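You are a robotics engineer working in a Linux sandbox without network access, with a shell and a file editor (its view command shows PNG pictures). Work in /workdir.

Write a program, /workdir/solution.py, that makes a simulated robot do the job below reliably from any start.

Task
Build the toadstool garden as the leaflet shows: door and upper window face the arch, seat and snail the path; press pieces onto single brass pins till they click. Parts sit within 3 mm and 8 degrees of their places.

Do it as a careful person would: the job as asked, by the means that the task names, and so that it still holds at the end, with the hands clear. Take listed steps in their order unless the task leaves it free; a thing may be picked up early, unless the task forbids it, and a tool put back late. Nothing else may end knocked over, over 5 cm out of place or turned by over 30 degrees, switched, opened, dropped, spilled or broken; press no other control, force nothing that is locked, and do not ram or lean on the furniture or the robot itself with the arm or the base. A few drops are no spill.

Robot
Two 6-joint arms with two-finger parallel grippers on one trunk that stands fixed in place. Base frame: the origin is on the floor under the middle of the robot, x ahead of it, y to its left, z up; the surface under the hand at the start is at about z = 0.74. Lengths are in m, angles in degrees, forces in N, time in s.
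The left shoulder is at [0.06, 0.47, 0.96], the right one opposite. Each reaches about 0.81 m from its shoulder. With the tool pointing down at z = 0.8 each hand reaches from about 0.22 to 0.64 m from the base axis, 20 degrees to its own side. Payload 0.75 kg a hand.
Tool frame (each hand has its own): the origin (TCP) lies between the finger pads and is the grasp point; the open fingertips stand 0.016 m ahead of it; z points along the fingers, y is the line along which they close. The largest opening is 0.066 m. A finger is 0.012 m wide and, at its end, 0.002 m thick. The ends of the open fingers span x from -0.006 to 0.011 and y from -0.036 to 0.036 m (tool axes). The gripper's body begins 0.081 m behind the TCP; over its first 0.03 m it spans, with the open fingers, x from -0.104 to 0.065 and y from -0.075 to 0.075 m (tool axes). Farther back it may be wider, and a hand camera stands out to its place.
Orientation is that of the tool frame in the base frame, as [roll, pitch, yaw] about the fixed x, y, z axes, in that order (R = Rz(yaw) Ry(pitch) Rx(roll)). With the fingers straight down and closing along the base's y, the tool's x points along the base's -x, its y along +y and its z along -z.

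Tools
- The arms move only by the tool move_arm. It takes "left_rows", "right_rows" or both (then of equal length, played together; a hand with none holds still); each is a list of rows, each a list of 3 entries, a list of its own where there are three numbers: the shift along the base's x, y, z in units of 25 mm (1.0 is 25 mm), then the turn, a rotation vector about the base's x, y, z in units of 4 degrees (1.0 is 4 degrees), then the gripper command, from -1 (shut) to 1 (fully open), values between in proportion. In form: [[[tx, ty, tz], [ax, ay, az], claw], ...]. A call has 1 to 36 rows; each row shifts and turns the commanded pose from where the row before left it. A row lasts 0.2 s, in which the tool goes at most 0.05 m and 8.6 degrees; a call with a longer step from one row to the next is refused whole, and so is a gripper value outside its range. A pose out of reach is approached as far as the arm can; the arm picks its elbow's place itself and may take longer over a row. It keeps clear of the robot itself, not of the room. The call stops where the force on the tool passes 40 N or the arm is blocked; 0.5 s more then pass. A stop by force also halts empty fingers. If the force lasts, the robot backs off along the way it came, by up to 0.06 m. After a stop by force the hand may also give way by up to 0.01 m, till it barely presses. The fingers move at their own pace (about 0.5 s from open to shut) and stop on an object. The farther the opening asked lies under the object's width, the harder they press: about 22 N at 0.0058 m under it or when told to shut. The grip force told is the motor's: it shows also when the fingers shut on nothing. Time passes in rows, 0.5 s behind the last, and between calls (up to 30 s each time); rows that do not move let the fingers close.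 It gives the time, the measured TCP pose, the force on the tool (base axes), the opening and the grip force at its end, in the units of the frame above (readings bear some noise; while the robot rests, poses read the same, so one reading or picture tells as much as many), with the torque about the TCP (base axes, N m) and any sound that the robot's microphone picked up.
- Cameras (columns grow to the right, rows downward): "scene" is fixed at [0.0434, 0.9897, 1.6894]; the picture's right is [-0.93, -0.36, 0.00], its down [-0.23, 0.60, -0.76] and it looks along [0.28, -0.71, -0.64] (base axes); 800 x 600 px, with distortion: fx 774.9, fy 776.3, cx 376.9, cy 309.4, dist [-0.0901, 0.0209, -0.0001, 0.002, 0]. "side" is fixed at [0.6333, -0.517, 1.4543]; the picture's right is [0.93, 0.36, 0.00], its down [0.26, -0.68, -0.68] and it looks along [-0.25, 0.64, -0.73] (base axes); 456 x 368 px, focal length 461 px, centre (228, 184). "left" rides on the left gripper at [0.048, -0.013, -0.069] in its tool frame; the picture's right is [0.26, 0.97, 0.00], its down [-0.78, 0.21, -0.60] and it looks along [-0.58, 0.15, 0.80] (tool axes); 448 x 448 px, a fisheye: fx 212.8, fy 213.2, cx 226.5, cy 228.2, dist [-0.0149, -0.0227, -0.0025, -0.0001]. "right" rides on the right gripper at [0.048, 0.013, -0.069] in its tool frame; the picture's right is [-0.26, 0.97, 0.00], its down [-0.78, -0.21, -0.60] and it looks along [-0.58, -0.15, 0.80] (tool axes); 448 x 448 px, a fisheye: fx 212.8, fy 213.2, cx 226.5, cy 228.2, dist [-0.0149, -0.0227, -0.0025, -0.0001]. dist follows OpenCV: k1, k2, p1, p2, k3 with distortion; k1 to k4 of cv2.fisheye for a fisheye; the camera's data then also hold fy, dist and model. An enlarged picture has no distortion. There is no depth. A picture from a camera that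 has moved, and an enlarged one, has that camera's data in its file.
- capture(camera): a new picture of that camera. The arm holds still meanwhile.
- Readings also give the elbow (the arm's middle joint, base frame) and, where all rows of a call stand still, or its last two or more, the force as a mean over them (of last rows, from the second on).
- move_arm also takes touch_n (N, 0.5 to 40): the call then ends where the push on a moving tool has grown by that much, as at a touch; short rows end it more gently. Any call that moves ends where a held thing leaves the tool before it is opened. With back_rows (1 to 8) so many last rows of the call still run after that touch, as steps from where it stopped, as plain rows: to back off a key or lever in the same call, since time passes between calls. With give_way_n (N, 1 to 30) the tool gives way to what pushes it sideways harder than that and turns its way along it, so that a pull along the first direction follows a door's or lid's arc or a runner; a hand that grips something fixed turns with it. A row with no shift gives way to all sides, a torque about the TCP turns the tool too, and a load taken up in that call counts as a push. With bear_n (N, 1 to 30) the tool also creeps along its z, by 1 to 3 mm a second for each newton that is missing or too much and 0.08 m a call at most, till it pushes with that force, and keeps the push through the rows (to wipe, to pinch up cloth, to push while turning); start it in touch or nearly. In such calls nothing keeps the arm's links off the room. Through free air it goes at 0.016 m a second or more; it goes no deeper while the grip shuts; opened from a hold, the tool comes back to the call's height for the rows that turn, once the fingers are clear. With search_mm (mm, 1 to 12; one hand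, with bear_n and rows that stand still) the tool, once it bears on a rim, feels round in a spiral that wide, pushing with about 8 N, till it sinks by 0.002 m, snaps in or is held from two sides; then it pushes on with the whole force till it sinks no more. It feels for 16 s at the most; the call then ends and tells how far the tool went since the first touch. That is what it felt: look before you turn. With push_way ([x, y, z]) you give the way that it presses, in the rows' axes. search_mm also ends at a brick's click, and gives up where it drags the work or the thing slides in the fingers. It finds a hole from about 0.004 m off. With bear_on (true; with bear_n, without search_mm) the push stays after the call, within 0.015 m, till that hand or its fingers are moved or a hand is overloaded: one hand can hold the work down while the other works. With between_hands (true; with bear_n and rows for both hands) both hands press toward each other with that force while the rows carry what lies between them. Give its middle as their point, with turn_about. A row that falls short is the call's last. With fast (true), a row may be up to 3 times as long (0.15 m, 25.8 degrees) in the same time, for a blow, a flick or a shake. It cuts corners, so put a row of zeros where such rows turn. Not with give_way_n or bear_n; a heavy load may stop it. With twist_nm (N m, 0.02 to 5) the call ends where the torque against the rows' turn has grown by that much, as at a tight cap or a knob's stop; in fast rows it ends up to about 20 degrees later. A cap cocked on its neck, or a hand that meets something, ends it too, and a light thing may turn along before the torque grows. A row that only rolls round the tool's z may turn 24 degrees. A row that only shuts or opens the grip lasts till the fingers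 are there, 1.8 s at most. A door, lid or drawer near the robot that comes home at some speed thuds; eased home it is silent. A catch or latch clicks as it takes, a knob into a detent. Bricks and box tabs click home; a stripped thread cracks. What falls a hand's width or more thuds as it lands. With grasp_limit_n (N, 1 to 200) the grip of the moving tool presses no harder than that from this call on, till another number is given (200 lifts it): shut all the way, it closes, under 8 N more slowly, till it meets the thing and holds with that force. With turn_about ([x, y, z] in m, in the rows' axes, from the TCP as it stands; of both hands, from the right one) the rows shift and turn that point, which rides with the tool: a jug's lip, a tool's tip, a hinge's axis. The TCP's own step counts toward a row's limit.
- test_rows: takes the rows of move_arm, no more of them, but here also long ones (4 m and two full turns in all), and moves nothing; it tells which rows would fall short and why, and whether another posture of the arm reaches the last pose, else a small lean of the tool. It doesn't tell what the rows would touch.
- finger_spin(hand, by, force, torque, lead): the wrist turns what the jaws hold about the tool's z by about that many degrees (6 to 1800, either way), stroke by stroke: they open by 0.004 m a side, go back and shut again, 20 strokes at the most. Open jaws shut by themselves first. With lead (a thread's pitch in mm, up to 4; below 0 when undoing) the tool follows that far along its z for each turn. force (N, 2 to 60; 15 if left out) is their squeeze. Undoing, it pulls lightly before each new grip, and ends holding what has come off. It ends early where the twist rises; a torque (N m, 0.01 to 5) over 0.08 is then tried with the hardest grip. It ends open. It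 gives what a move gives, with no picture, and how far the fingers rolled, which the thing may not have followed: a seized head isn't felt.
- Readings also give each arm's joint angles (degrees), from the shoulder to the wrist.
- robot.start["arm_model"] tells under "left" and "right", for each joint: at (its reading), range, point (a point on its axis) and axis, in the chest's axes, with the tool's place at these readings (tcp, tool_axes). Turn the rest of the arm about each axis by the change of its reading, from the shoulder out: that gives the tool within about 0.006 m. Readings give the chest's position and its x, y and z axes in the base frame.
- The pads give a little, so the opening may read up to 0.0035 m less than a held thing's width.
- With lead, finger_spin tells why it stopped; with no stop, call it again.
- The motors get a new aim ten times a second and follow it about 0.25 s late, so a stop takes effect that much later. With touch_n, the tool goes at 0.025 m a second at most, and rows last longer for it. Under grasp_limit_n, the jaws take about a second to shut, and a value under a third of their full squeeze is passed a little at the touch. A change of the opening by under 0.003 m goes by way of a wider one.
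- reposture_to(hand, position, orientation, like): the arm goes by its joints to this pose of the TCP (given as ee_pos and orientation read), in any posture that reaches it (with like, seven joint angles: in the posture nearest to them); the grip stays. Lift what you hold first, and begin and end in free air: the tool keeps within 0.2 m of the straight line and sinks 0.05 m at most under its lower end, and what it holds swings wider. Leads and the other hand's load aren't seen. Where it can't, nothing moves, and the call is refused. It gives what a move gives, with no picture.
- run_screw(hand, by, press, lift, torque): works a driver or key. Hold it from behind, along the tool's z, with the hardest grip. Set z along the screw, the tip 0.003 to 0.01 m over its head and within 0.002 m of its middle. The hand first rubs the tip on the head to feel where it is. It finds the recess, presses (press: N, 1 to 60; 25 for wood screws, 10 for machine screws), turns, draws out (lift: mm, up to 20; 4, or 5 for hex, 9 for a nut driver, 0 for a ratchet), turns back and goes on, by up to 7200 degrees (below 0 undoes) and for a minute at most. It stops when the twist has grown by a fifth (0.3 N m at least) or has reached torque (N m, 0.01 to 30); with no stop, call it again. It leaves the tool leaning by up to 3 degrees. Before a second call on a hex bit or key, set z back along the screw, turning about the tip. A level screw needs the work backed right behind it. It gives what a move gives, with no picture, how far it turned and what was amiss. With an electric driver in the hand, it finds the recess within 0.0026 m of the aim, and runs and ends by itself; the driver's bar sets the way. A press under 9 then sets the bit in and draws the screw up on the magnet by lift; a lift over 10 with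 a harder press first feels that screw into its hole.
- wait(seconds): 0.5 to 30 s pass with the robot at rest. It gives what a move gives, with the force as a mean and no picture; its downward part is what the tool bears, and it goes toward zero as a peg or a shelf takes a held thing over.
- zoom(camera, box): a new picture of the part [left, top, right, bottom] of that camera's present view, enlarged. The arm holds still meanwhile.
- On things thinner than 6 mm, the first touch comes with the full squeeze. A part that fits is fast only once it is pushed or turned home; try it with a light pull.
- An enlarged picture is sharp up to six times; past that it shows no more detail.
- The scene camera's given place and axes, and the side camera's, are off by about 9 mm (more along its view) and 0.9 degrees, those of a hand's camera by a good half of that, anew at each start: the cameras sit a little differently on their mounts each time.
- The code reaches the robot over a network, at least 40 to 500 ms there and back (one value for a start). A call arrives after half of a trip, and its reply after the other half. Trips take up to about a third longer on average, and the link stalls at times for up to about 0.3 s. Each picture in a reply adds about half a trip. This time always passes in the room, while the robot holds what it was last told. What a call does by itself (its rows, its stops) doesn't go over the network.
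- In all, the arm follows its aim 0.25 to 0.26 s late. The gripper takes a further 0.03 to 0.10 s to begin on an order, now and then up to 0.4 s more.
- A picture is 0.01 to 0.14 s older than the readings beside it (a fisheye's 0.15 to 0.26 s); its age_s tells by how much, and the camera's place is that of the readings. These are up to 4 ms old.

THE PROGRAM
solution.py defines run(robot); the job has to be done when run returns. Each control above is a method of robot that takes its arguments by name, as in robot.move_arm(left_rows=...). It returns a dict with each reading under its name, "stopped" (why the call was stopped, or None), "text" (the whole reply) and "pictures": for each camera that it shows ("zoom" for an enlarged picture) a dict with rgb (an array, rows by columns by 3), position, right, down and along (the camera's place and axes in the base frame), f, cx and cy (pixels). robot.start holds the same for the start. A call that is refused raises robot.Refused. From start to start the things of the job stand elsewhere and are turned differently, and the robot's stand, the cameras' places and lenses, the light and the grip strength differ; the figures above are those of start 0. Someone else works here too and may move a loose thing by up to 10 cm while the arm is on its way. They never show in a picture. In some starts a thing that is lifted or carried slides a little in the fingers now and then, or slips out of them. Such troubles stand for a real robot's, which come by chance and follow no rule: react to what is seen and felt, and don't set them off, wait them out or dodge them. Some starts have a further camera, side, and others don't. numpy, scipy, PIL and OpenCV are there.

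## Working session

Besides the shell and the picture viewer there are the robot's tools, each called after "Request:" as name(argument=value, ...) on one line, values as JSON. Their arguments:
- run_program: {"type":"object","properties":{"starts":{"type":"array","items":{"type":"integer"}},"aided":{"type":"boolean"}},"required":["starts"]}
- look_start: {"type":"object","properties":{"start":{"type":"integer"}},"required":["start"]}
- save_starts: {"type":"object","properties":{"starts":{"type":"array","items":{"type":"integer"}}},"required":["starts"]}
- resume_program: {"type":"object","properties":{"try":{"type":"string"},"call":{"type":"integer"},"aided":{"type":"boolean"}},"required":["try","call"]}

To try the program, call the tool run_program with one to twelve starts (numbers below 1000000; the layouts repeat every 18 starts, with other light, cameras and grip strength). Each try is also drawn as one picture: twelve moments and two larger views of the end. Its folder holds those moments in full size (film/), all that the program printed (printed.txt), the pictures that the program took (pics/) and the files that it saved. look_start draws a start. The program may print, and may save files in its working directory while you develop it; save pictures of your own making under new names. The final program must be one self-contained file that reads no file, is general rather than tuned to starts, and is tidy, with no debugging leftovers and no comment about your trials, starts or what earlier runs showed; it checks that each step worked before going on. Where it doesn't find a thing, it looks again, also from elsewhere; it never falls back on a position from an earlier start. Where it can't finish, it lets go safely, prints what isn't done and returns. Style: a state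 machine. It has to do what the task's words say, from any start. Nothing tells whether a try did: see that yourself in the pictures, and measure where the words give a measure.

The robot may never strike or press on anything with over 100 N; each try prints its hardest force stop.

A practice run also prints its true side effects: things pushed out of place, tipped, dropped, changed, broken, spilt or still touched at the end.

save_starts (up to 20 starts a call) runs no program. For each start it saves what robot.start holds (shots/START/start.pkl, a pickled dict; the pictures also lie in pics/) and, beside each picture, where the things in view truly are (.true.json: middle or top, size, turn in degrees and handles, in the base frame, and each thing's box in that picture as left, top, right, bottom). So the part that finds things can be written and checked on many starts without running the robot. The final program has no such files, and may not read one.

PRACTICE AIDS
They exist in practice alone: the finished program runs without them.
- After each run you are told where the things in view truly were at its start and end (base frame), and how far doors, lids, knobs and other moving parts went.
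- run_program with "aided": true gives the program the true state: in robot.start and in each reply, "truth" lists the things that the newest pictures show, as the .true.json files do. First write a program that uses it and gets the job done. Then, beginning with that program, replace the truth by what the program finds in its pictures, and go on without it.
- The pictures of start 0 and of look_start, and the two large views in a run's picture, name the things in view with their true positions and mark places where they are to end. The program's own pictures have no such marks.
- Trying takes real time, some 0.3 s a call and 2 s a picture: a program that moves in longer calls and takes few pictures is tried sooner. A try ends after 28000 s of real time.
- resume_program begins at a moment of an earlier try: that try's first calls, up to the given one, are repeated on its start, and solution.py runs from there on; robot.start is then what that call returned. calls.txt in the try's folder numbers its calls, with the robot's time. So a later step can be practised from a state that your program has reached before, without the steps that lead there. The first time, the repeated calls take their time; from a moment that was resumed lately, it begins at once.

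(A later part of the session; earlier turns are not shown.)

```bash
cd /workdir; cat src/i_room.py src/h_find.py
```

```text
# ---------------------------------------------------------------- room to move

PASSING_HEIGHT = 18 * MM
FINGER_SKIN = skin([Solid("black", finger_points(0)[0])], 4 * MM)
HAND_SKIN = skin([Solid("black", box(*sides)) for sides in (
    ((-24, 24), (-75, 75), (-72, -100)),     # rail
    ((20, 65), (-32, 32), (-69, -100)),      # hand camera
    ((-110, -20), (-24, 24), (-92, -135)),   # housing on the other side
    ((-38, 38), (-35, 35), (-100, -235)))], 10 * MM)


def hand_points(opening):
    finger = FINGER_SKIN + (0, opening / 2, 0)
    return np.vstack([finger, finger * (1, -1, 1), HAND_SKIN])


def cells_of(points):
    columns, rows = np.clip(((points[:, :2] - CORNER) / CELL).round().astype(int), 0, np.subtract(CELLS, 1)).T
    return rows, columns


def heights_of(point_sets):
    heights = np.zeros(CELLS[::-1], np.float32)
    for points in point_sets:
        np.maximum.at(heights, cells_of(points), points[:, 2].astype(np.float32))
    return cv2.morphologyEx(heights, cv2.MORPH_CLOSE, np.ones((3, 3)))


def find_mat(pictures, table):
    """The cells of the table's map that the craft mat covers."""
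    seen = np.max([on_level(picture, picture.likeness("mat"), table) for picture in pictures], 0) > 0.8
    seen = cv2.morphologyEx(seen.astype(np.uint8), cv2.MORPH_OPEN, np.ones((5, 5)))
    outlines = cv2.findContours(seen, cv2.RETR_EXTERNAL, cv2.CHAIN_APPROX_SIMPLE)[0]
    if not outlines:
        raise Trouble("the mat was not seen")
    return cv2.fillConvexPoly(seen * 0, cv2.convexHull(max(outlines, key=cv2.contourArea)), 1) > 0


def carve_clutter(pictures, table, mat, known):
    """Heights of all that is neither table nor one of the known (shape, place) pairs.

    Space is free where some picture looks through it onto the table or a known thing.
    """
    edge = CORNER[1] + CELL * np.argmax(mat.sum(1) > 40)
    sights = []
    for picture in pictures:
        pixels = np.moveaxis(np.indices(picture.size[::-1])[::-1], 0, -1)
        next_bench = picture.onto_level(pixels, table)[..., 1] < edge
        tops = [picture.likeness(colour) for colour in ("mat", "wood")]
        tops += [picture.likeness(colour) * next_bench for colour in ("grey", "black")]
        bare = cv2.blur(np.max(tops, 0), (3, 3)) > 0.65
        for shape, place in known:
            if picture.holds(picture.project(place[:3, 3]), -150):
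                bare |= picture.cover(shape, place, 5)
        bare = cv2.morphologyEx(bare.astype(np.uint8), cv2.MORPH_CLOSE, np.ones((7, 7)))
        sights.append((bare + 1) * picture.open_view)
    heights, solid = np.zeros(CELLS[::-1], np.float32), True
    for height in np.arange(0.005, 0.1, 0.01):
        seen = np.max([on_level(picture, sight, table + height) for picture, sight in zip(pictures, sights)], 0)
        solid = solid & (seen < 2)
        heights[solid] = table + height + 0.01
    return cv2.morphologyEx(heights, cv2.MORPH_OPEN, np.ones((3, 3)))


class Room:
    """The heights of all that stands on the table, grown by one margin after another.

    Of the clutter only an upper bound is known, so the hand may brush that bound if there is no other way.
    """

    def __init__(self, known, clutter, table, mat):
        self.table, self.mat = table, mat
        heights = np.maximum(known, clutter)
        self.certain = np.maximum(known, cv2.erode(clutter, np.ones((25, 25))))
        layers = [heights]
        for k in range(7):
            layers.append(cv2.dilate(layers[-1], cv2.getStructuringElement(k % 2, (3, 3))) + 0.4 * CELL)
        self.heights, self.layers = heights, np.stack(layers, -1)
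        self.skyline = cv2.dilate(np.maximum(heights, np.float32(table)), np.ones((25, 25))) + PASSING_HEIGHT

    def crowding(self, points):
        """A cost that grows as the points come near anything; infinite if they would hit it."""
        cells, levels = cells_of(points), points[:, 2]
        if levels.min() < self.table + 0.5 * MM or (levels <= self.certain[cells]).any():
            return math.inf
        within = levels[:, None] <= self.layers[cells]
        clearance = CELL * (np.sum(~within.any(0)) - 1)
        return (max(0.01 - clearance, 0) / 0.004) ** 2 + 5 * within[:, 0].sum()

    def lift_needed(self, points):
        """How much the points must rise to pass over everything near them."""
        return np.max(self.skyline[cells_of(points)] - points[:, 2])

    def free_spots(self, radius):
        """(cost, point) of the roomiest place in each part of the mat and of the lawn."""
        spots = []
        for level, cost in ((self.table, 0), (self.table + LAWN_HEIGHT, 3)):
            flat = self.mat & (np.abs(np.maximum(self.heights, self.table) - level) < 2 * MM)
            space = cv2.distanceTransform(flat.astype(np.uint8), cv2.DIST_L2, 3) * CELL - radius
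            for x, y in itertools.product(np.arange(0.28, 0.6, 0.08), np.arange(-0.36, 0.32, 0.08)):
                points = box(np.linspace(x, x + 0.075, 16), np.linspace(y, y + 0.075, 16), (level,))
                spaces = space[cells_of(points)]
                if spaces.max() > 7 * MM:
                    spots.append((cost + (12 * MM / spaces.max()) ** 2, points[spaces.argmax()]))
        return sorted(spots, key=lambda spot: spot[0])


# ---------------------------------------------------------------- choosing grasps

TILTS = (0, 10, 20, 30, 40, 46, 49, 52, 55, 58)
PICK_MARGIN, DROP_MARGIN = 4.5 * MM, 2.5 * MM     # between the open fingers and the piece


class Stance:
    """A pose of the hand in a piece's frame, and how wide the piece is between the fingers."""

    def __init__(self, kind, spot, heading, tilt):
        self.tool, self.tilt = pose(spot, hand_axes(heading, tilt)) @ pose(-PAD), tilt
        ahead, across, up = ((kind.skin[::3] - spot) @ rot((0, 0, heading))).T
        between = (up > -9 * MM) & (ahead < 11 * MM + max(0.4 - math.tan(tilt), 0) * up)
        self.span = 2 * np.abs(across[between]).max()

    def opening(self, margin):
        return min(self.span + 2 * margin, FULL_OPENING)

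    def shifted(self, tool):
        stance = copy.copy(self)
        stance.tool = tool
        return stance


@dataclass(eq=False)
class Grasp:
    arm: Arm
    spot: np.ndarray
    width: float
    before: Stance      # as the fingers come down
    after: Stance       # once they have shut
    cost: float


@functools.cache
def grasps_of(kind, arms):
    grasps = []
    for grip in kind.grips:
        spot = np.multiply(grip.spot, MM)
        for heading, skew, tilt in itertools.product(grip.headings, np.arange(-grip.skew, grip.skew + 1, 12), TILTS):
            rest = np.clip(skew, -grip.rest, grip.rest)
            before, after = (Stance(kind, spot, (heading + off) * DEG, tilt * DEG) for off in (skew, rest))
            cost = grip.cost + ((tilt - 10) / 25) ** 2 + (skew / 14) ** 2 + ((skew - rest) / 14) ** 2
            grasps += [Grasp(arm, spot, grip.width * MM, before, after, cost) for arm in arms]
    return grasps


@dataclass
class Move:
    """One way to pick a piece up and put it down."""
    cost: float = math.inf
    grasp: Grasp = None
    place: np.ndarray = None
    piece: Piece = None
    slot: Slot = None
    own: np.ndarray = None      # the place on the base, if the move ends there


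def cheapest(moves):
    return min(moves, key=lambda move: move.cost, default=Move())


class Planner:
    """Rates ways to move one piece by how easily the arms reach and how much room the hand has."""

    def __init__(self, room, arms, piece, picks=None):
        self.room, self.piece, self.known = room, piece, {}
        self.grasps = grasps_of(piece.kind, arms)
        self.picks = self.picks_at(piece.place, self.grasps) if picks is None else picks

    def rate(self, arm, stance, place, margin):
        tool, opening = place @ stance.tool, stance.opening(margin)
        key = arm, round(opening, 3), (tool.round(4) + 0.0).tobytes()
            self.known[key] = self.rate_pose(arm, tool, opening)

    def rate_pose(self, arm, tool, opening):
        stretch = max(arm.stretch(tool), arm.stretch(raised(tool, 0.03)))
        if stretch > LONGEST_REACH or not arm.reaches(tool, LONGEST_REACH):
            return math.inf
        joints = arm.inverse(tool)
        return (self.room.crowding(apply(tool, hand_points(opening)))
                + (max(stretch - 0.54, 0) / 0.035) ** 2 + (max(stretch - EASY_REACH, 0) / 0.003) ** 2
                + (max(30 * DEG - joints[4], 0) / (10 * DEG)) ** 2 + (joints[5] / (150 * DEG)) ** 2)

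    def picks_at(self, place, grasps):
        """The grasps that can pick the piece up from this place, best first."""
        moves = [Move(grasp.cost + self.rate(grasp.arm, grasp.before, place, PICK_MARGIN), grasp) for grasp in grasps]
        return sorted((move for move in moves if move.cost < math.inf), key=lambda move: move.cost)

    def drop(self, grasp, places, cost=0.0):
        """The best of these places to put the piece down."""
        return cheapest(Move(cost + self.rate(grasp.arm, grasp.after, place, DROP_MARGIN), grasp, place, self.piece)
                        for place in places)

    def carry(self, picks, places, limit=math.inf):
        best = Move()
        for pick in picks:
            if pick.cost < min(best.cost, limit):
                best = cheapest([best, self.drop(pick.grasp, places, pick.cost)])
        return best

    def direct(self, slot, goal):
        """The best way straight to the piece's place in the garden."""
        return replace(self.carry(self.picks, alike(slot.kind, goal)), slot=slot)

    def distinct(self, moves):
        """The possible moves, best first; for a round piece just one for each arm and tilt."""
        chosen = {}
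        for move in sorted(moves, key=lambda move: move.cost):
            if move.cost < math.inf:
                grasp = move.grasp
                chosen.setdefault(grasp if self.piece.kind.period else (grasp.arm, grasp.after.tilt), move)
        return list(chosen.values())

    def detour(self, goal=None, wanted=lambda place: True):
        """The best way to a wanted place on the table, and from there with a new grasp to the goal, if any."""
        kind, best = self.piece.kind, Move()
        firsts = self.distinct(self.picks)
        if goal is not None:
            lasts = self.distinct(self.drop(grasp, alike(kind, goal), grasp.cost) for grasp in self.grasps)
        for cost, spot in self.room.free_spots(kind.radius):
            turns = [upright(*spot, yaw * DEG) for yaw in range(0, 360, 20)]
            for places in [[place] for place in turns] if kind.period else [turns]:
                move = self.carry(firsts, list(filter(wanted, places)), best.cost - cost)
                move.cost += cost
                if move.cost < best.cost and goal is not None:
                    move.cost += min((last.cost + self.rate(last.grasp.arm, last.grasp.before, place, PICK_MARGIN)
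                                      for last in lasts if move.cost + last.cost < best.cost for place in places),
                                     default=math.inf)
                best = cheapest([best, move])
        return best


def resting(kind, place, level):
    """The pose lowered or raised till the piece just touches this level."""
    return raised(place, level - apply(place, kind.skin)[:, 2].min())


def rocked_upright(kind, place):
    """The pose that a leaning piece takes as it rocks onto its foot about its lowest point."""
    points = apply(place, kind.skin)
    lowest = points[points[:, 2].argmin()]
    turn = Rotation.align_vectors([(0, 0, 1)], [place[:3, 2]])[0].as_matrix()
    return resting(kind, pose(lowest, turn) @ pose(-lowest) @ place, lowest[2])


def alike(kind, place):
    """All poses in which the piece looks as it does in this one."""
    return [place @ upright(0, 0, 0, yaw) for yaw in np.arange(0, 359 * DEG, kind.period or 15 * DEG)]


# ---------------------------------------------------------------- finding pieces

CELL = 2 * MM
CORNER = np.array([0.1, -0.66])     # the maps of the table begin here
CELLS = (420, 660)
WORKSPACE = ((0.18, -0.48), (0.82, 0.5))


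def on_level(picture, image, height):
    """An image of the picture's size, laid onto the table's map at some height."""
    return cv2.warpPerspective(image, picture.homography(pose((*CORNER, height)), CELL), CELLS,
                               flags=cv2.WARP_INVERSE_MAP | cv2.INTER_LINEAR)


def colour_spots(pictures, kind, height, count):
    """The places where all pictures show a patch of the kind's colour and size at this height."""
    total = views = 0
    for picture in pictures:
        in_view = picture.open_view.astype(np.float32)
        total = total + on_level(picture, picture.likeness(kind.colour) * in_view, height)
        views = views + on_level(picture, in_view, height)
    share, size = total / (views + 0.2), min(kind.radius, 0.03) / CELL
    score = cv2.GaussianBlur(share, (0, 0), 0.3 * size) - cv2.GaussianBlur(share, (0, 0), 1.2 * size)
    rows, columns = np.nonzero((score == cv2.dilate(score, np.ones((15, 15)))) & (score > 0.04))
    spots = CORNER + np.c_[columns, rows][np.argsort(-score[rows, columns])] * CELL
    return spots[((spots > WORKSPACE[0]) & (spots < WORKSPACE[1])).all(1)][:count]


def best_views(pictures, point, count=4):
    """The pictures that show a point, those first that have it near their middle."""
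    showing = [picture for picture in pictures if picture.shows(point, 15)]
    return sorted(showing, key=lambda picture: norm(picture.project(point) - picture.size / 2))[:count]


def sweep(pictures, shape, places, radius):
    """Of these poses and all their level shifts within the radius, the one that best frames the shape's colours."""
    shifts = box(*[np.linspace(-radius, radius, 13)] * 2, (0,))
    colours = {solid.colour for solid in shape}
    maps = [{colour: cv2.blur(picture.likeness(colour), (3, 3)) for colour in colours} for picture in pictures]
    best, most = places[0], -1
    for place in places:
        scores, count = np.zeros(len(shifts)), 10
        for picture, likeness in zip(pictures, maps):
            outline = trace(picture, shape, place, spacing=6)
            moves = picture.project(place[:3, 3] + shifts) - picture.project(place[:3, 3])
            step = outline.normals * radius / 7 * picture.focal / norm(place[:3, 3] - picture.place[:3, 3])
            count += len(step)
            for colour in np.unique(outline.colours):
                rows = outline.colours == colour
                inside, outside = (cv2.remap(likeness[colour], (pixels[rows] + moves[:, None]).astype(np.float32),
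                                             None, cv2.INTER_NEAREST)
                                   for pixels in (outline.pixels - step, outline.pixels + step))
                scores += (inside * (1 - outside)).sum(1)
        if scores.max() / count > most:
            best, most = pose(shifts[scores.argmax()]) @ place, scores.max() / count
    return best


def turns_of(kind, place, stride):
    """The pose turned about the vertical into all ways that look different."""
    return [nudged(place, np.r_[0, 0, 0, 0, 0, yaw]) for yaw in np.arange(0, max(kind.period, DEG), stride)]


def standing(kind):
    """How far a standing piece may be from where it was seen before."""
    return np.array([5 * MM, 5 * MM, 0.5 * MM, 0.01 * DEG, 0.01 * DEG, (6 if kind.period else 0.01) * DEG])


def examine(views, kind, place, others=()):
    """Fits a standing piece whose place is known roughly and whose turn is not."""
    if kind.radius > 16 * MM:
        place = sweep(views, kind.shape, turns_of(kind, place, 30 * DEG)[:6], kind.radius)
    places = [sweep(views, kind.shape, turns_of(kind, place, 15 * DEG), 9 * MM)]
    if kind in REVERSIBLE:
        places.append(sweep(views, kind.shape, turns_of(kind, places[0], 15 * DEG)[11:14], 12 * MM))
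    return max((fit_shape(views, kind.shape, place, UPRIGHT, (6, 4, 2), others) for place in places),
               key=lambda fit: fit.support)


def swung(held, angle):
    """A pose in the tool's frame, turned about the line through the pads."""
    return pose(PAD, rot((0, angle, 0))) @ pose(-PAD) @ held


def play_in_fingers(tool, place, spread):
    """Covariance of a held piece's pose, from deviations in the tool's axes about the pads."""
    axes, lever = tool[:3, :3], place[:3, 3] - apply(tool, PAD)
    effect = np.block([[axes, np.cross(axes.T, lever).T], [np.zeros((3, 3)), axes]]) * spread
    return effect @ effect.T


def fit_held(picture, kind, tool, place, spread, others):
    freedom = play_in_fingers(tool, place, np.multiply(spread, np.repeat([MM, DEG], 3)))
    return fit_shape([picture], kind.shape, place, freedom, (12, 6, 3, 2, 2), others)


def find_slipped(picture, kind, tool, held, others):
    """Fits a piece that may lie turned or reversed between the pads, or has slid down and swung about them."""
    pads = pose(apply(tool, PAD))
    groups = [[pads @ upright(0, 0, 0, yaw * DEG) @ inv(pads) @ tool @ held for yaw in yaws]
              for yaws in (range(-40, 41, 8), range(172, 189, 8))]
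    for slide in np.arange(-4, 26, 4) * MM:
        lower = inv(tool) @ raised(tool @ held, -slide)
        groups.append([tool @ swung(lower, angle * DEG) for angle in range(-96, 97, 8)])
    fits = [fit_held(picture, kind, tool, sweep([picture], kind.shape, places, 3 * MM), (4, 0.5, 4, 3, 8, 4), others)
            for places in groups]
    return max(fits, key=lambda fit: fit.support * min(fit.length, 120))


def turn_by_marks(pictures, kind, place):
    """A round piece turned so that its door and windows match the pictures, and whether any was seen."""
    marks = [solid for solid in kind.shape if norm(solid.points.mean(0)[:2]) > 0.02]
    spots = skin(marks, 1.5 * MM)
    places = turns_of(kind, place, 3 * DEG)
    found, missed = np.zeros((2, len(places)))
    for picture in pictures:
        marked = np.maximum(picture.likeness("brown"), picture.likeness("pane"))
        points = np.array([apply(turned, spots) for turned in places])
        outward, sight = (points - place[:3, 3]) * (1, 1, 0), picture.place[:3, 3] - points
        facing = (outward * sight).sum(2) / norm(outward, axis=2) / norm(sight, axis=2)
        pixels = picture.project(points)
        columns, rows = np.moveaxis(np.clip(pixels, 0, picture.size - 1).astype(int), -1, 0)
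        weights = np.maximum(facing - 0.15, 0) * picture.holds(pixels) * picture.open_view[rows, columns]
        found += (weights * marked[rows, columns]).sum(1)
        missed += (weights * (1 - marked[rows, columns])).sum(1)
    best = np.argmax(found - 0.6 * missed)
    log('   marks', kind.name, found[best].round(1), missed[best].round(1), round(yaw_of(places[best]) / DEG))  # DEV
    views = best_views(pictures, apply(place, kind.core), 8)
    fit = fit_shape(views, kind.shape, places[best], standing(kind), (6, 4, 2, 2))
    return fit.place, bool(found[best] > max(8, missed[best]))


@dataclass(eq=False)
class Piece:
    kind: Kind
    place: np.ndarray
    turn_seen: bool = True
    within_reach: bool = False      # known to be so even when the garden has grown
    detours: int = 0

    @property
    def core(self):
        return apply(self.place, self.kind.core)

    def covers(self, point):
        """Whether a point lies in the piece or close above or beside it."""
        return norm(apply(self.place, self.kind.skin[::8])[:, :2] - point[:2], axis=1).min() < 5 * MM


def find_standing(pictures, kind, level, count, known):
    """Up to count pieces of a kind that stand on this level and are not among the known ones."""
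    sure, doubtful = [], []
    for spot in colour_spots(pictures, kind, level + kind.core[2], 32):
        if len(sure) < count and not any(piece.covers(spot) for piece in known + sure):
            place = upright(*spot, level)
            fit = examine(best_views(pictures, apply(place, kind.core), 6 if kind in REVERSIBLE else 4), kind, place)
            if fit.length > 40 and not any(piece.covers(fit.place[:2, 3]) for piece in known + sure):
                if fit.support > 0.68:
                    sure.append(Piece(kind, fit.place, kind not in STOREYS))
                elif fit.support > 0.5:
                    doubtful.append(fit)
    for fit in sorted(doubtful, key=lambda fit: -fit.support):
        if len(sure) < count and not any(piece.covers(fit.place[:2, 3]) for piece in sure):
            sure.append(Piece(kind, fit.place, kind not in STOREYS))
    return sure
```

```bash
cd /workdir; grep -n -B14 -A14 "TROUBLE" runs/022_start59/log.txt | cut -c1-190
```

```text
532-599/498   over [ 0.1 -0.3  8.6 -0.3  0.2  0.1]
533-600/499     steer [-0.1  0.3 -0.6] [-4.1  3.7 -2.1] -> [-0.3  0.2  0.5] [ 0.2 -0.1 -0.1]
534-601/500     steer [-0.3  0.2 -1. ] [-0.1 -0.   1.1] -> [-1.2  0.1 -0.8] [-0.   0.1  0.1]
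535-602/501     steer [-1.2  0.1 -2.8] [ 0.   0.2 -7.8] -> [-1.8 -1.1 -3.1] [-0.2  0.4  0.1]
536-602/501   in [ 1.8  1.1  7.6  0.2 -0.4 -0.1] False
537-602/502   feel 2 [ 0.3 -0.4  1.9 -0.2 -0.2 -0.1] False
538-603/503    ! None ['heard: snap']
539-603/503   press 4 [ 0.7 -0.2 -0.4 -0.1 -0.7 -0.1] True
540-604/504  SEATED purple toadstool 0 [ 1.   0.1 -0.2 -0.1 -0.9  0. ] True
541-607/506    ! None ['heard: pop']
542-607/506   left [-0.1 -0.5 -0.9  0.  -0.1  0. ]
543-607/507    shot 95
544-607/507   lawn [-0.6 -0.8  0.1 -0.   0.1 -0.1]
545-607/507  CHECK purple toadstool 0.78 [ 0.6 -0.1  0.8 -0.1  0.7 -0. ]
546:607/507 TROUBLE the purple toadstool has not stayed in its place
547-614/510    shot 96
548-617/512    shot 97
549-620/514    shot 98
550-623/516    shot 99
551-626/518    shot 100
552-630/520    shot 101
553-632/522    shot 102
554-635/524    shot 103
555-637/526    shot 104
556-640/528    shot 105
557-648/531    shot 106
558-651/533    shot 107
559-655/535    shot 108
560-657/537    shot 109
```

```bash
cd /workdir; cat src/g_arm.py
```

```text
# ---------------------------------------------------------------- the arms

JOINT_LOW = np.array([-120, -60, 2, -100, 8, -168]) * DEG
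JOINT_HIGH = np.array([120, 69.3, 150, 100, 122, 168]) * DEG
PARKED = np.array([5, -5, 95, 0, 85, 0]) * DEG
EASY_REACH, LONGEST_REACH = 0.588, 0.6      # from the shoulder to the wrist
JOINT_PLAY = np.array([0.29, 0.74, 0.5, 0.14, 0.14, 0.2]) * DEG    # friction lets a command lead its joint by this
JOINT_STIFFNESS = np.array([60, 255, 230, 40, 40, 10])             # N m per radian
DROOP_PER_METRE = np.array([0, 2.3, 2.4, 0, 0, 0]) * DEG
FULL_OPENING = 66 * MM
PAD = np.array([4.2, 0, 10]) * MM   # the middle of the pads in the tool's frame
TRIAL_SHIFTS = box(*[np.linspace(-1, 1, 13)] * 3)

# A finger's sections: (z, inner y, outer y, least x, greatest x) in the tool's frame, shut.
FINGER = [(16, 0, 1.5, -0.8, 9.3), (-33, 3, 24, -23, 24.5), (-42, 3.5, 26, -27, 29), (-72, 5, 26, -20, 20)]


def finger_points(opening):
    """Corners of both fingers in the tool's frame, in millimetres."""
    finger = np.vstack([box((left, right), (inner, outer), (z,)) for z, inner, outer, left, right in FINGER])
    finger[:, 1] += opening / MM / 2
    return finger, finger * (1, -1, 1)


def claw_for(opening):
    return 2 * opening / FULL_OPENING - 1


class Arm:
    """One arm with its camera. Poses are true poses; root, offsets and mount turn readings into them."""

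    def __init__(self, robot, side):
        self.robot, self.side = robot, side
        self.sign = 1 if side == "left" else -1
        model = robot.start["arm_model"][side]
        points = np.array(model["point"])
        upper = points[3] - points[1]
        self.shoulder = points[1] + robot.start["chest position"]
        self.upper, self.fore = norm(upper), norm(points[5] - points[3])
        self.hand = norm(model["tcp"] - points[5])
        self.crook = math.atan2(norm(upper[:2]), upper[2]) - model["at"][1] * DEG
        self.offsets, self.root = np.zeros(6), np.eye(4)
        self.take(robot.start)
        self.lens = robot.start["pictures"][side]
        axes = np.array([self.lens[name] for name in ("right", "down", "along")]).T
        self.mount = inv(self.read_pose) @ pose(self.lens["position"], Rotation.from_matrix(axes).as_matrix())
        self.told_mount = self.mount
        self.gain = np.ones(3)
        self.aim = self.read_pose
        self.lead = np.zeros(6)
        self.aim_guessed = False
        self.claw = 1.0
        self.clicked = False

    # ---- kinematics

    def frames(self, joints):
        """The tool's pose, and each joint's axis and a point on it."""
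        waist = rot((0, 0, joints[0]))
        slope = joints[1] + self.crook
        elbow = self.shoulder + waist @ (math.sin(slope), 0, math.cos(slope)) * self.upper
        fore = waist @ rot((0, joints[1] + joints[2] - math.pi / 2, 0)) @ rot((joints[3], 0, 0))
        wrist = elbow + fore[:, 0] * self.fore
        hand = fore @ rot((0, joints[4], 0)) @ rot((joints[5], 0, 0)) @ rot((0, math.pi / 2, 0))
        axes = np.array([(0, 0, 1), waist[:, 1], waist[:, 1], fore[:, 0], fore[:, 1], hand[:, 2]])
        points = np.array([self.shoulder, self.shoulder, elbow, wrist, wrist, wrist])
        return pose(wrist + hand[:, 2] * self.hand, hand), axes, points

    def forward(self, joints):
        return self.root @ self.frames(joints)[0]

    def inverse(self, tool):
        return self.solve(inv(self.root) @ tool)

    def solve(self, tool):
        x, y, z = tool[:3, 3] - tool[:3, 2] * self.hand - self.shoulder
        out = math.hypot(x, y)
        cosine = min((out ** 2 + z ** 2 - self.upper ** 2 - self.fore ** 2) / (2 * self.upper * self.fore), 1)
        bend = math.acos(cosine)
        waist, elbow = math.atan2(y, x), bend + self.crook
        shoulder = math.atan2(out, z) - math.atan2(self.fore * math.sin(bend), self.upper + self.fore * cosine) - self.crook
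        fore = rot((0, 0, waist)) @ rot((0, shoulder + elbow - math.pi / 2, 0))
        wrist = fore.T @ tool[:3, :3] @ rot((0, -math.pi / 2, 0))
        return np.array([waist, shoulder, elbow, math.atan2(wrist[1, 0], -wrist[2, 0]),
                         math.acos(np.clip(wrist[0, 0], -1, 1)), math.atan2(wrist[0, 1], wrist[0, 2])])

    def stretch(self, tool):
        return norm(tool[:3, 3] - tool[:3, 2] * self.hand - self.shoulder)

    def reaches(self, tool, limit=EASY_REACH):
        if self.stretch(tool) > limit:
            return False
        joints = self.inverse(tool)
        return bool(((joints > JOINT_LOW) & (joints < JOINT_HIGH)).all())

    def bearing(self, point):
        return math.atan2(point[1] - self.shoulder[1], point[0] - self.shoulder[0])

    def take(self, reply):
        self.reply = reply
        turn = Rotation.from_euler("xyz", reply[self.side + "_orientation"], degrees=True).as_matrix()
        self.read_pose = pose(reply[self.side + "_ee_pos"], turn)
        self.opening = reply[self.side + "_opening"]
        told = np.delete(reply[self.side + "_joint angles"], 2) * DEG * np.where([1, 0, 0, 1, 0, 1], -self.sign, 1)
        self.read_joints = told + np.clip(self.solve(self.read_pose) - told, -0.05 * DEG, 0.05 * DEG)

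    @property
    def joints(self):
        return self.read_joints + self.offsets

    @property
    def tool(self):
        return self.forward(self.joints)

    @property
    def parked(self):
        return self.forward(PARKED * (-self.sign, 1, 1, 1, 1, 1))

    # ---- motion

    def command_for(self, joints, lead):
        """The angles to command so that the joints stop at the given angles."""
        tool, axes, points = self.frames(joints)
        levers = -np.cross(axes, tool[:3, 3] - 0.12 * tool[:3, 2] - points)[:, 2]
        return joints - self.offsets - DROOP_PER_METRE * levers + lead

    def play(self, commands):
        """Runs through commanded poses."""
        rows = []
        for command in commands:
            step = gap(self.aim, command).round(7)
            count = int(max(norm(step[:3]) / 0.048, norm(step[3:]) / (8.4 * DEG))) + 1
            step /= count
            rows += [[(step[:3] / 0.025).tolist(), (step[3:] / (4 * DEG)).tolist(), float(self.claw)]] * count
            self.aim = command
        for first in range(0, len(rows), 36):
            self.take(self.robot.move_arm(**{self.side + "_rows": rows[first:first + 36]}))
            for sound in re.findall(r"heard:.*", self.reply["text"]):
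                self.clicked = "pop" not in sound and ("snap" in sound or self.clicked)
            heard(self.reply)  # DEV
            if self.reply["stopped"]:
                self.forget_aim()
                if "left the tool" in self.reply["stopped"] and self.claw > claw_for(0):
                    return self.play(commands[-1:])
                raise Trouble("the arm was stopped: " + self.reply["stopped"])

    def forget_aim(self):
        """After a stop, the robot takes the measured pose for the commanded one."""
        self.aim, self.aim_guessed = self.read_pose, True
        self.lead = np.clip(self.solve(self.aim) - self.command_for(self.joints, 0), -JOINT_PLAY, JOINT_PLAY)

    def follow(self, path, trimmed=False):
        """Moves through joint angles, taking up each joint's play where it turns round.

        A trimmed move also makes up for what the joints miss their aim by now.
        """
        trim = (self.solve(self.aim) - self.command_for(self.joints, self.lead)) * trimmed
        commands, before = [], self.joints
        for joints in path + path[-1:]:
            self.lead = np.clip(self.lead + (joints - before) * JOINT_PLAY / (0.1 * DEG), -JOINT_PLAY, JOINT_PLAY)
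            commands.append(self.frames(self.command_for(joints, self.lead) + trim)[0])
            before = joints
        self.play(commands)

    def slide(self, tool, stride=10 * MM):
        """A short and straight move."""
        self.follow(self.line(self.tool, tool, stride), trimmed=True)

    def slopes(self, point):
        """How a point of the tool's frame shifts, and how the tool turns, with each joint."""
        tool, axes, pivots = self.frames(self.joints)
        return np.c_[np.cross(axes, apply(tool, point) - pivots), axes]

    def urge(self, command, touching):
        """Changes the commanded pose a little and notes how far each command then leads its joint."""
        change, before = self.solve(command) - self.solve(self.aim), self.joints
        self.play([command])
        moved = self.joints - before
        self.lead = self.lead + change - moved
        if not touching:
            driven = (moved * change > 0) & (np.minimum(np.abs(moved), np.abs(change)) > 0.1 * DEG)
            self.lead += 0.7 * driven * (np.sign(moved) * JOINT_PLAY - self.lead)
            self.lead = np.clip(self.lead, -JOINT_PLAY, JOINT_PLAY)

    def miss(self, tool, point):
        return apply(tool, point) - apply(self.tool, point)

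    def steer(self, tool, point, touching=False):
        """Brings a point of the tool's frame to where it is in this pose, above all sideways.

        Rows that turn the tool scatter, so this is a pure shift, chosen with the joints' play in mind.
        """
        slopes = self.slopes(point)
        per_shift = np.linalg.inv(slopes)[:3]
        wanted = np.r_[self.miss(tool, point), gap(self.tool, tool)[3:]]
        leeway = np.array([0.22 * MM, 0.22 * MM, 0.6 * MM, 1.0 * DEG, 1.0 * DEG, 1.0 * DEG])
        best = wanted[:3]
        for spread in np.array([12, 4, 1.2, 0.3]) * MM:
            shifts = best + spread * TRIAL_SHIFTS
            leads = self.lead + shifts @ per_shift
            slack = np.clip(leads, -JOINT_PLAY, JOINT_PLAY)
            costs = ((((leads - slack) @ slopes - wanted) / leeway) ** 2).sum(1)
            costs += (((slack - self.lead) / (0.7 * DEG)) ** 2).sum(1)
            best = shifts[costs.argmin()]
        self.urge(pose(best) @ self.aim, touching)
        log('    steer', wanted[:3] / MM, best / MM, '->', self.miss(tool, point) / MM, gap(self.tool, tool)[3:] / DEG)  # DEV

    def descend(self, tool, point, tolerance):
        """Comes down to a pose in short steps, and hardly at all while the point is off to a side."""
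        for _ in range(20):
            miss = self.miss(tool, point)
            aside, height = norm(miss[:2]), -miss[2]
            if aside < tolerance and height < MM:
                return True
            stride = 2 * MM if aside > tolerance + height / 6 else min(height / 2 + MM, 10 * MM)
            self.steer(raised(tool, max(height - stride, 0)), point)
        return False

    def press(self, point, force):
        """Bears straight down at a point of the tool's frame, each joint about to move as a descent needs."""
        slopes = self.slopes(point)
        descent = -np.linalg.inv(slopes)[2]
        lead = -force * slopes[:, 2] / JOINT_STIFFNESS + JOINT_PLAY * np.tanh(descent / 0.5)
        self.urge(self.frames(self.solve(self.aim) + lead - self.lead)[0], touching=True)

    def set_fingers(self, opening):
        self.claw = claw_for(opening)
        self.play([self.aim])

    def within_reach(self, tool):
        """The pose, drawn towards the shoulder as far as it is out of reach."""
        wrist = tool[:3, 3] - tool[:3, 2] * self.hand - self.shoulder
        out = norm(wrist[:2])
        excess = max(0.0, out - math.sqrt((LONGEST_REACH + MM) ** 2 - wrist[2] ** 2))
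        return pose(-wrist * (1, 1, 0) * excess / out) @ tool

    def line(self, start, end, stride):
        step = gap(start, end)
        count = int(max(norm(step[:3]), 0.25 * norm(step[3:])) / stride) + 1
        return [self.inverse(self.within_reach(nudged(start, step * k / count))) for k in range(1, count + 1)]

    def swing(self, start, end):
        count = int(np.max(np.abs(end - start) / (np.array([4, 4, 6, 8, 8, 8]) * DEG))) + 1
        return list(np.linspace(start, end, count + 1)[1:])

    def reposture(self, tool):
        """Goes to a pose in free air, and so makes the commanded pose known again."""
        self.lead = np.zeros(6)
        self.aim = self.frames(self.command_for(self.inverse(tool), self.lead))[0]
        self.take(self.robot.reposture_to(
            hand=self.side, position=self.aim[:3, 3].tolist(),
            orientation=Rotation.from_matrix(self.aim[:3, :3]).as_euler("xyz", degrees=True).tolist()))

    def travel(self, goal, room, load=(), opening=None):
        """Goes straight up, across above everything on the way, and straight down; the fingers move up there."""
        points = np.vstack([hand_points(width)[::3] for width in {self.opening, opening or self.opening}] + list(load))
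        start = self.tool
        level = min(start[2, 3], goal[2, 3])
        for _ in range(6):
            def lifted(tool):
                return self.within_reach(raised(tool, max(0.0, level - tool[2, 3])))
            ends = [self.inverse(lifted(tool)) for tool in (start, goal)]
            across = [lifted(self.forward(joints)) for joints in [ends[0]] + self.swing(*ends)]
            needs = [room.lift_needed(apply(tool, points)) + tool[2, 3] for tool in across]
            short = [need for need, tool in zip(needs, across) if need > tool[2, 3] + MM]
            if not short:
                break
            level = max(short)
        rise, path = self.line(start, across[0], 0.025), [self.inverse(tool) for tool in across + across[-1:]]
        if opening is not None and claw_for(opening) != self.claw:
            self.follow(rise)
            self.claw, rise = claw_for(opening), []
        self.follow(rise + path + self.line(across[-1], goal, 0.02))
        if self.aim_guessed:
            self.aim, self.aim_guessed = self.frames(self.command_for(self.joints, self.lead))[0], False

    # ---- camera

    def snap(self, point, half_angle):
        """An enlarged picture about the direction of a point."""
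        camera = self.tool @ self.mount
        x, y, z = apply(inv(camera), point)
        off = math.hypot(x, y) + 1e-9
        middle = np.array([x, y]) / off * min(math.atan2(off, z), 62 * DEG - 1.2 * half_angle) * self.lens["f"]
        middle += self.lens["cx"], self.lens["cy"]
        half = half_angle * self.lens["f"]
        reply = self.robot.zoom(camera=self.side, box=np.r_[middle - half, middle + half].round().astype(int).tolist())
        hand = [Solid("black", apply(inv(self.mount), points * MM) / MM) for points in finger_points(self.opening)]
        keep_shot(self, reply)  # DEV
        return Picture(reply["pictures"]["zoom"], camera, self.gain, hand)

    def viewpoint(self, point, distance, heading, slant, dip=14 * DEG):
        """The tool pose that shows a point from this distance and direction, dip above the picture's middle."""
        camera = hand_axes(heading, slant + dip) @ rot((0, 0, math.pi / 2))
        sight = hand_axes(heading, slant)[:, 2]
        return pose(point - distance * sight, camera) @ inv(self.mount)


def calibrate(sightings, base):
    """Fits the arms' errors to (arm, joint readings, camera pose on the base) triples.

    Returns the base's pose and how badly the sightings fit, where 1 is usual.
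    """
    arms = list(dict.fromkeys(arm for arm, _, _ in sightings))
    per_arm = np.r_[np.array([1.5, 0.7, 0.7, 3, 2, 3]) * DEG, [4 * MM] * 3, [0.4 * DEG] * 3,
                    np.array([2.5, 2.5, 1.5]) * MM, np.array([0.4, 0.4, 0.01]) * DEG]
    spread = np.r_[50 * MM, 50 * MM, 1.5 * MM, 20 * DEG, np.tile(per_arm, len(arms))]
    noise = np.array([0.25 * MM] * 3 + [0.07 * DEG] * 3)

    def unpack(values):
        values = values * spread
        place = upright(*(base[:3, 3] + values[:3]), yaw_of(base) + values[3])
        return place, {arm: (own[:6], nudged(arm.told_mount, own[6:12]),
                             nudged(pose(arm.shoulder), own[12:]) @ pose(-arm.shoulder))
                       for arm, own in zip(arms, values[4:].reshape(-1, 18))}

    def misses(values):
        place, found = unpack(values)
        errors = []
        for arm, joints, camera in sightings:
            offsets, mount, root = found[arm]
            errors.append(gap(root @ arm.frames(joints + offsets)[0] @ mount, place @ camera) / noise)
        return np.concatenate(errors + [values])

    values = least_squares(misses, np.zeros(len(spread)), max_nfev=6).x
    solution = least_squares(misses, values, loss="soft_l1", f_scale=2, max_nfev=6)
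    place, found = unpack(solution.x)
    for arm in arms:
        arm.offsets, arm.mount, arm.root = found[arm]
    return place, np.sqrt(np.mean(solution.fun ** 2))
```

```bash
cd /workdir; cat dev/hooks.py | head -70; sed -n 500,510p runs/022_start59/calls.txt | cut -c1-260; grep -n "ITEM purple" -A6 runs/022_start59/log.txt | cut -c1-200; tail -42 runs/022_start59/log.txt | head -5 | cut -c1-150
```

```text
# ---------------------------------------------------------------- development hooks
import pickle, time, traceback, resource
np.set_printoptions(precision=1, suppress=True, linewidth=200)
DEVS = dict(robot=None, shots=0, job=None)
def log(*a):
    if DEVS['robot'] is not None:
        with open('log.txt', 'a') as f: print(f"{DEVS['robot'].clock:.0f}/{DEVS['robot'].calls}", *[round(float(x), 2) if isinstance(x, (float, np.floating)) else x for x in a], file=f)
def keep_shot(arm, reply):
    if DEVS['robot'] is None: return
    d = dict(reply['pictures']['zoom']); d['rgb'] = cv2.imencode('.jpg', d['rgb'], [1, 97, cv2.IMWRITE_JPEG_SAMPLING_FACTOR, cv2.IMWRITE_JPEG_SAMPLING_FACTOR_444])[1]
    DEVS['shots'] += 1; log('   shot', DEVS['shots'] - 1)
    with open('shots.pkl', 'ab') as f: pickle.dump(dict(side=arm.side, data=d, q=arm.read_joints, opening=arm.opening, tool=arm.tool, mount=arm.mount, gain=arm.gain), f)
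def keep(tag, *a):
    if DEVS['robot'] is None: return
    with open('keep.pkl', 'ab') as f: pickle.dump((tag, DEVS['shots'] - 1, a), f)
def heard(reply):
    lines = [l for l in reply['text'].split('\n') if l and not l.startswith(('left_', 'right_', 'clock', 'chest', 'left joints', 'right joints', 'stops so far'))]
    if lines or reply['stopped']: log('   !', reply['stopped'], lines)
class Rec:
    def __init__(s, robot): s._r = robot; s.start = robot.start; s.Refused = robot.Refused; s.clock = 0; s.calls = 0
    def __getattr__(s, name):
        def call(**kw):
            r = getattr(s._r, name)(**kw); s.clock = r.get('clock', s.clock); s.calls += 1
            with open('calls.pkl', 'ab') as f: pickle.dump((name, kw, {k: v for k, v in r.items() if k != 'pictures'}), f)
            return r
        return call
def six(step): return np.asarray(step) / ([MM] * 3 + [DEG] * 3)
plain_run = globals().get('run')
def run(robot):
    DEVS['robot'] = robot = Rec(robot); pickle.dump({k: v for k, v in robot.start.items() if k != 'pictures'} | {'pictures': {k: {a: b for a, b in v.items() if a != 'rgb'} for k, v in robot.start['pictures'].items()}}, open('start.pkl', 'wb'))
    try: plain_run(robot)
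    except Exception: log(traceback.format_exc()); print(traceback.format_exc()[-400:])
    print('cpu', round(time.process_time()), 'shots', DEVS['shots'], 'MB', resource.getrusage(0).ru_maxrss // 1000)
500 600.8 s move_arm
501 601.6 s move_arm
502 602.4 s move_arm
503 603.2 s move_arm
504 604.2 s move_arm
505 605.5 s move_arm
506 607.1 s move_arm
507 607.1 s zoom
508 608.5 s move_arm
509 613.9 s move_arm
510 614.0 s zoom
506:570/474 ITEM purple toadstool (-70, -36, 0, 0) from [ 341.4 -356.5] right [ 0.  0. 24.] tilt 30.0 cost 5.5
507-576/477    shot 92
508-576/477   look 0.9 [-0.6 -0.1  0.1 -0.   0.  -0. ]
509-577/478     steer [  0.1  -0.9 -10. ] [  0.1  -0.9 -10. ] -> [ 0.4 -0.5  0. ] [ 0.1 -0.4 -0. ]
510-578/479     steer [  0.4  -0.5 -10. ] [  0.4  -0.5 -10. ] -> [-0.2  0.5 -0.5] [ 0.1 -0.4  0.1]
511-579/480     steer [-0.2  0.5 -7.9] [ 0.2 -0.1 -7.9] -> [0.5 1.  1. ] [ 0.  -0.5 -0.1]
512-580/481     steer [ 0.5  1.  -3.4] [ 5.   4.  -1.5] -> [-0.5  0.  -0.4] [ 0.3 -0.8  0. ]
--
568:680/550 ITEM purple toadstool (-70, -36, 0, 0) from [558.1 -40.6] right [ 0.  0. 24.] tilt 30.0 cost 10.26
569-685/553    shot 116
570-685/553   look 0.75 [-0.2 -0.3 -0.1 -0.   0.   0. ]
571-686/554     steer [  4.6  -5.2 -10. ] [  8.8 -10.1 -10. ] -> [-7.2  5.6 -1.9] [-0.4  0.2 -0.1]
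572-687/555     steer [-7.2  5.6 -2. ] [-9.7  8.4  1.5] -> [0.7 0.2 0.5] [-0.3 -0.1 -0.2]
573-688/556     steer [  0.7   0.2 -10. ] [  0.3   0.3 -14. ] -> [1.4 0.1 0.5] [-0.4 -0.1 -0.2]
574-688/557     steer [ 1.4  0.1 -7.8] [ 7.  -1.8 -2.9] -> [ 0.3 -0.8  0.8] [ 0.1 -0.3 -0.5]
948/806  SEATED roof 0 [-0.6  0.1  0.5  0.6  0.4  0.3] False
952/808   left [-0.3 -0.6  3.5 -0.7 -0.1  0.1]
952/809    shot 154
952/809   lawn [ 2.1 -0.4  0.2  0.  -0.   0. ]
952/809   under 0.0 12 [-0.  0. -0. -0. -0. -0.]
```

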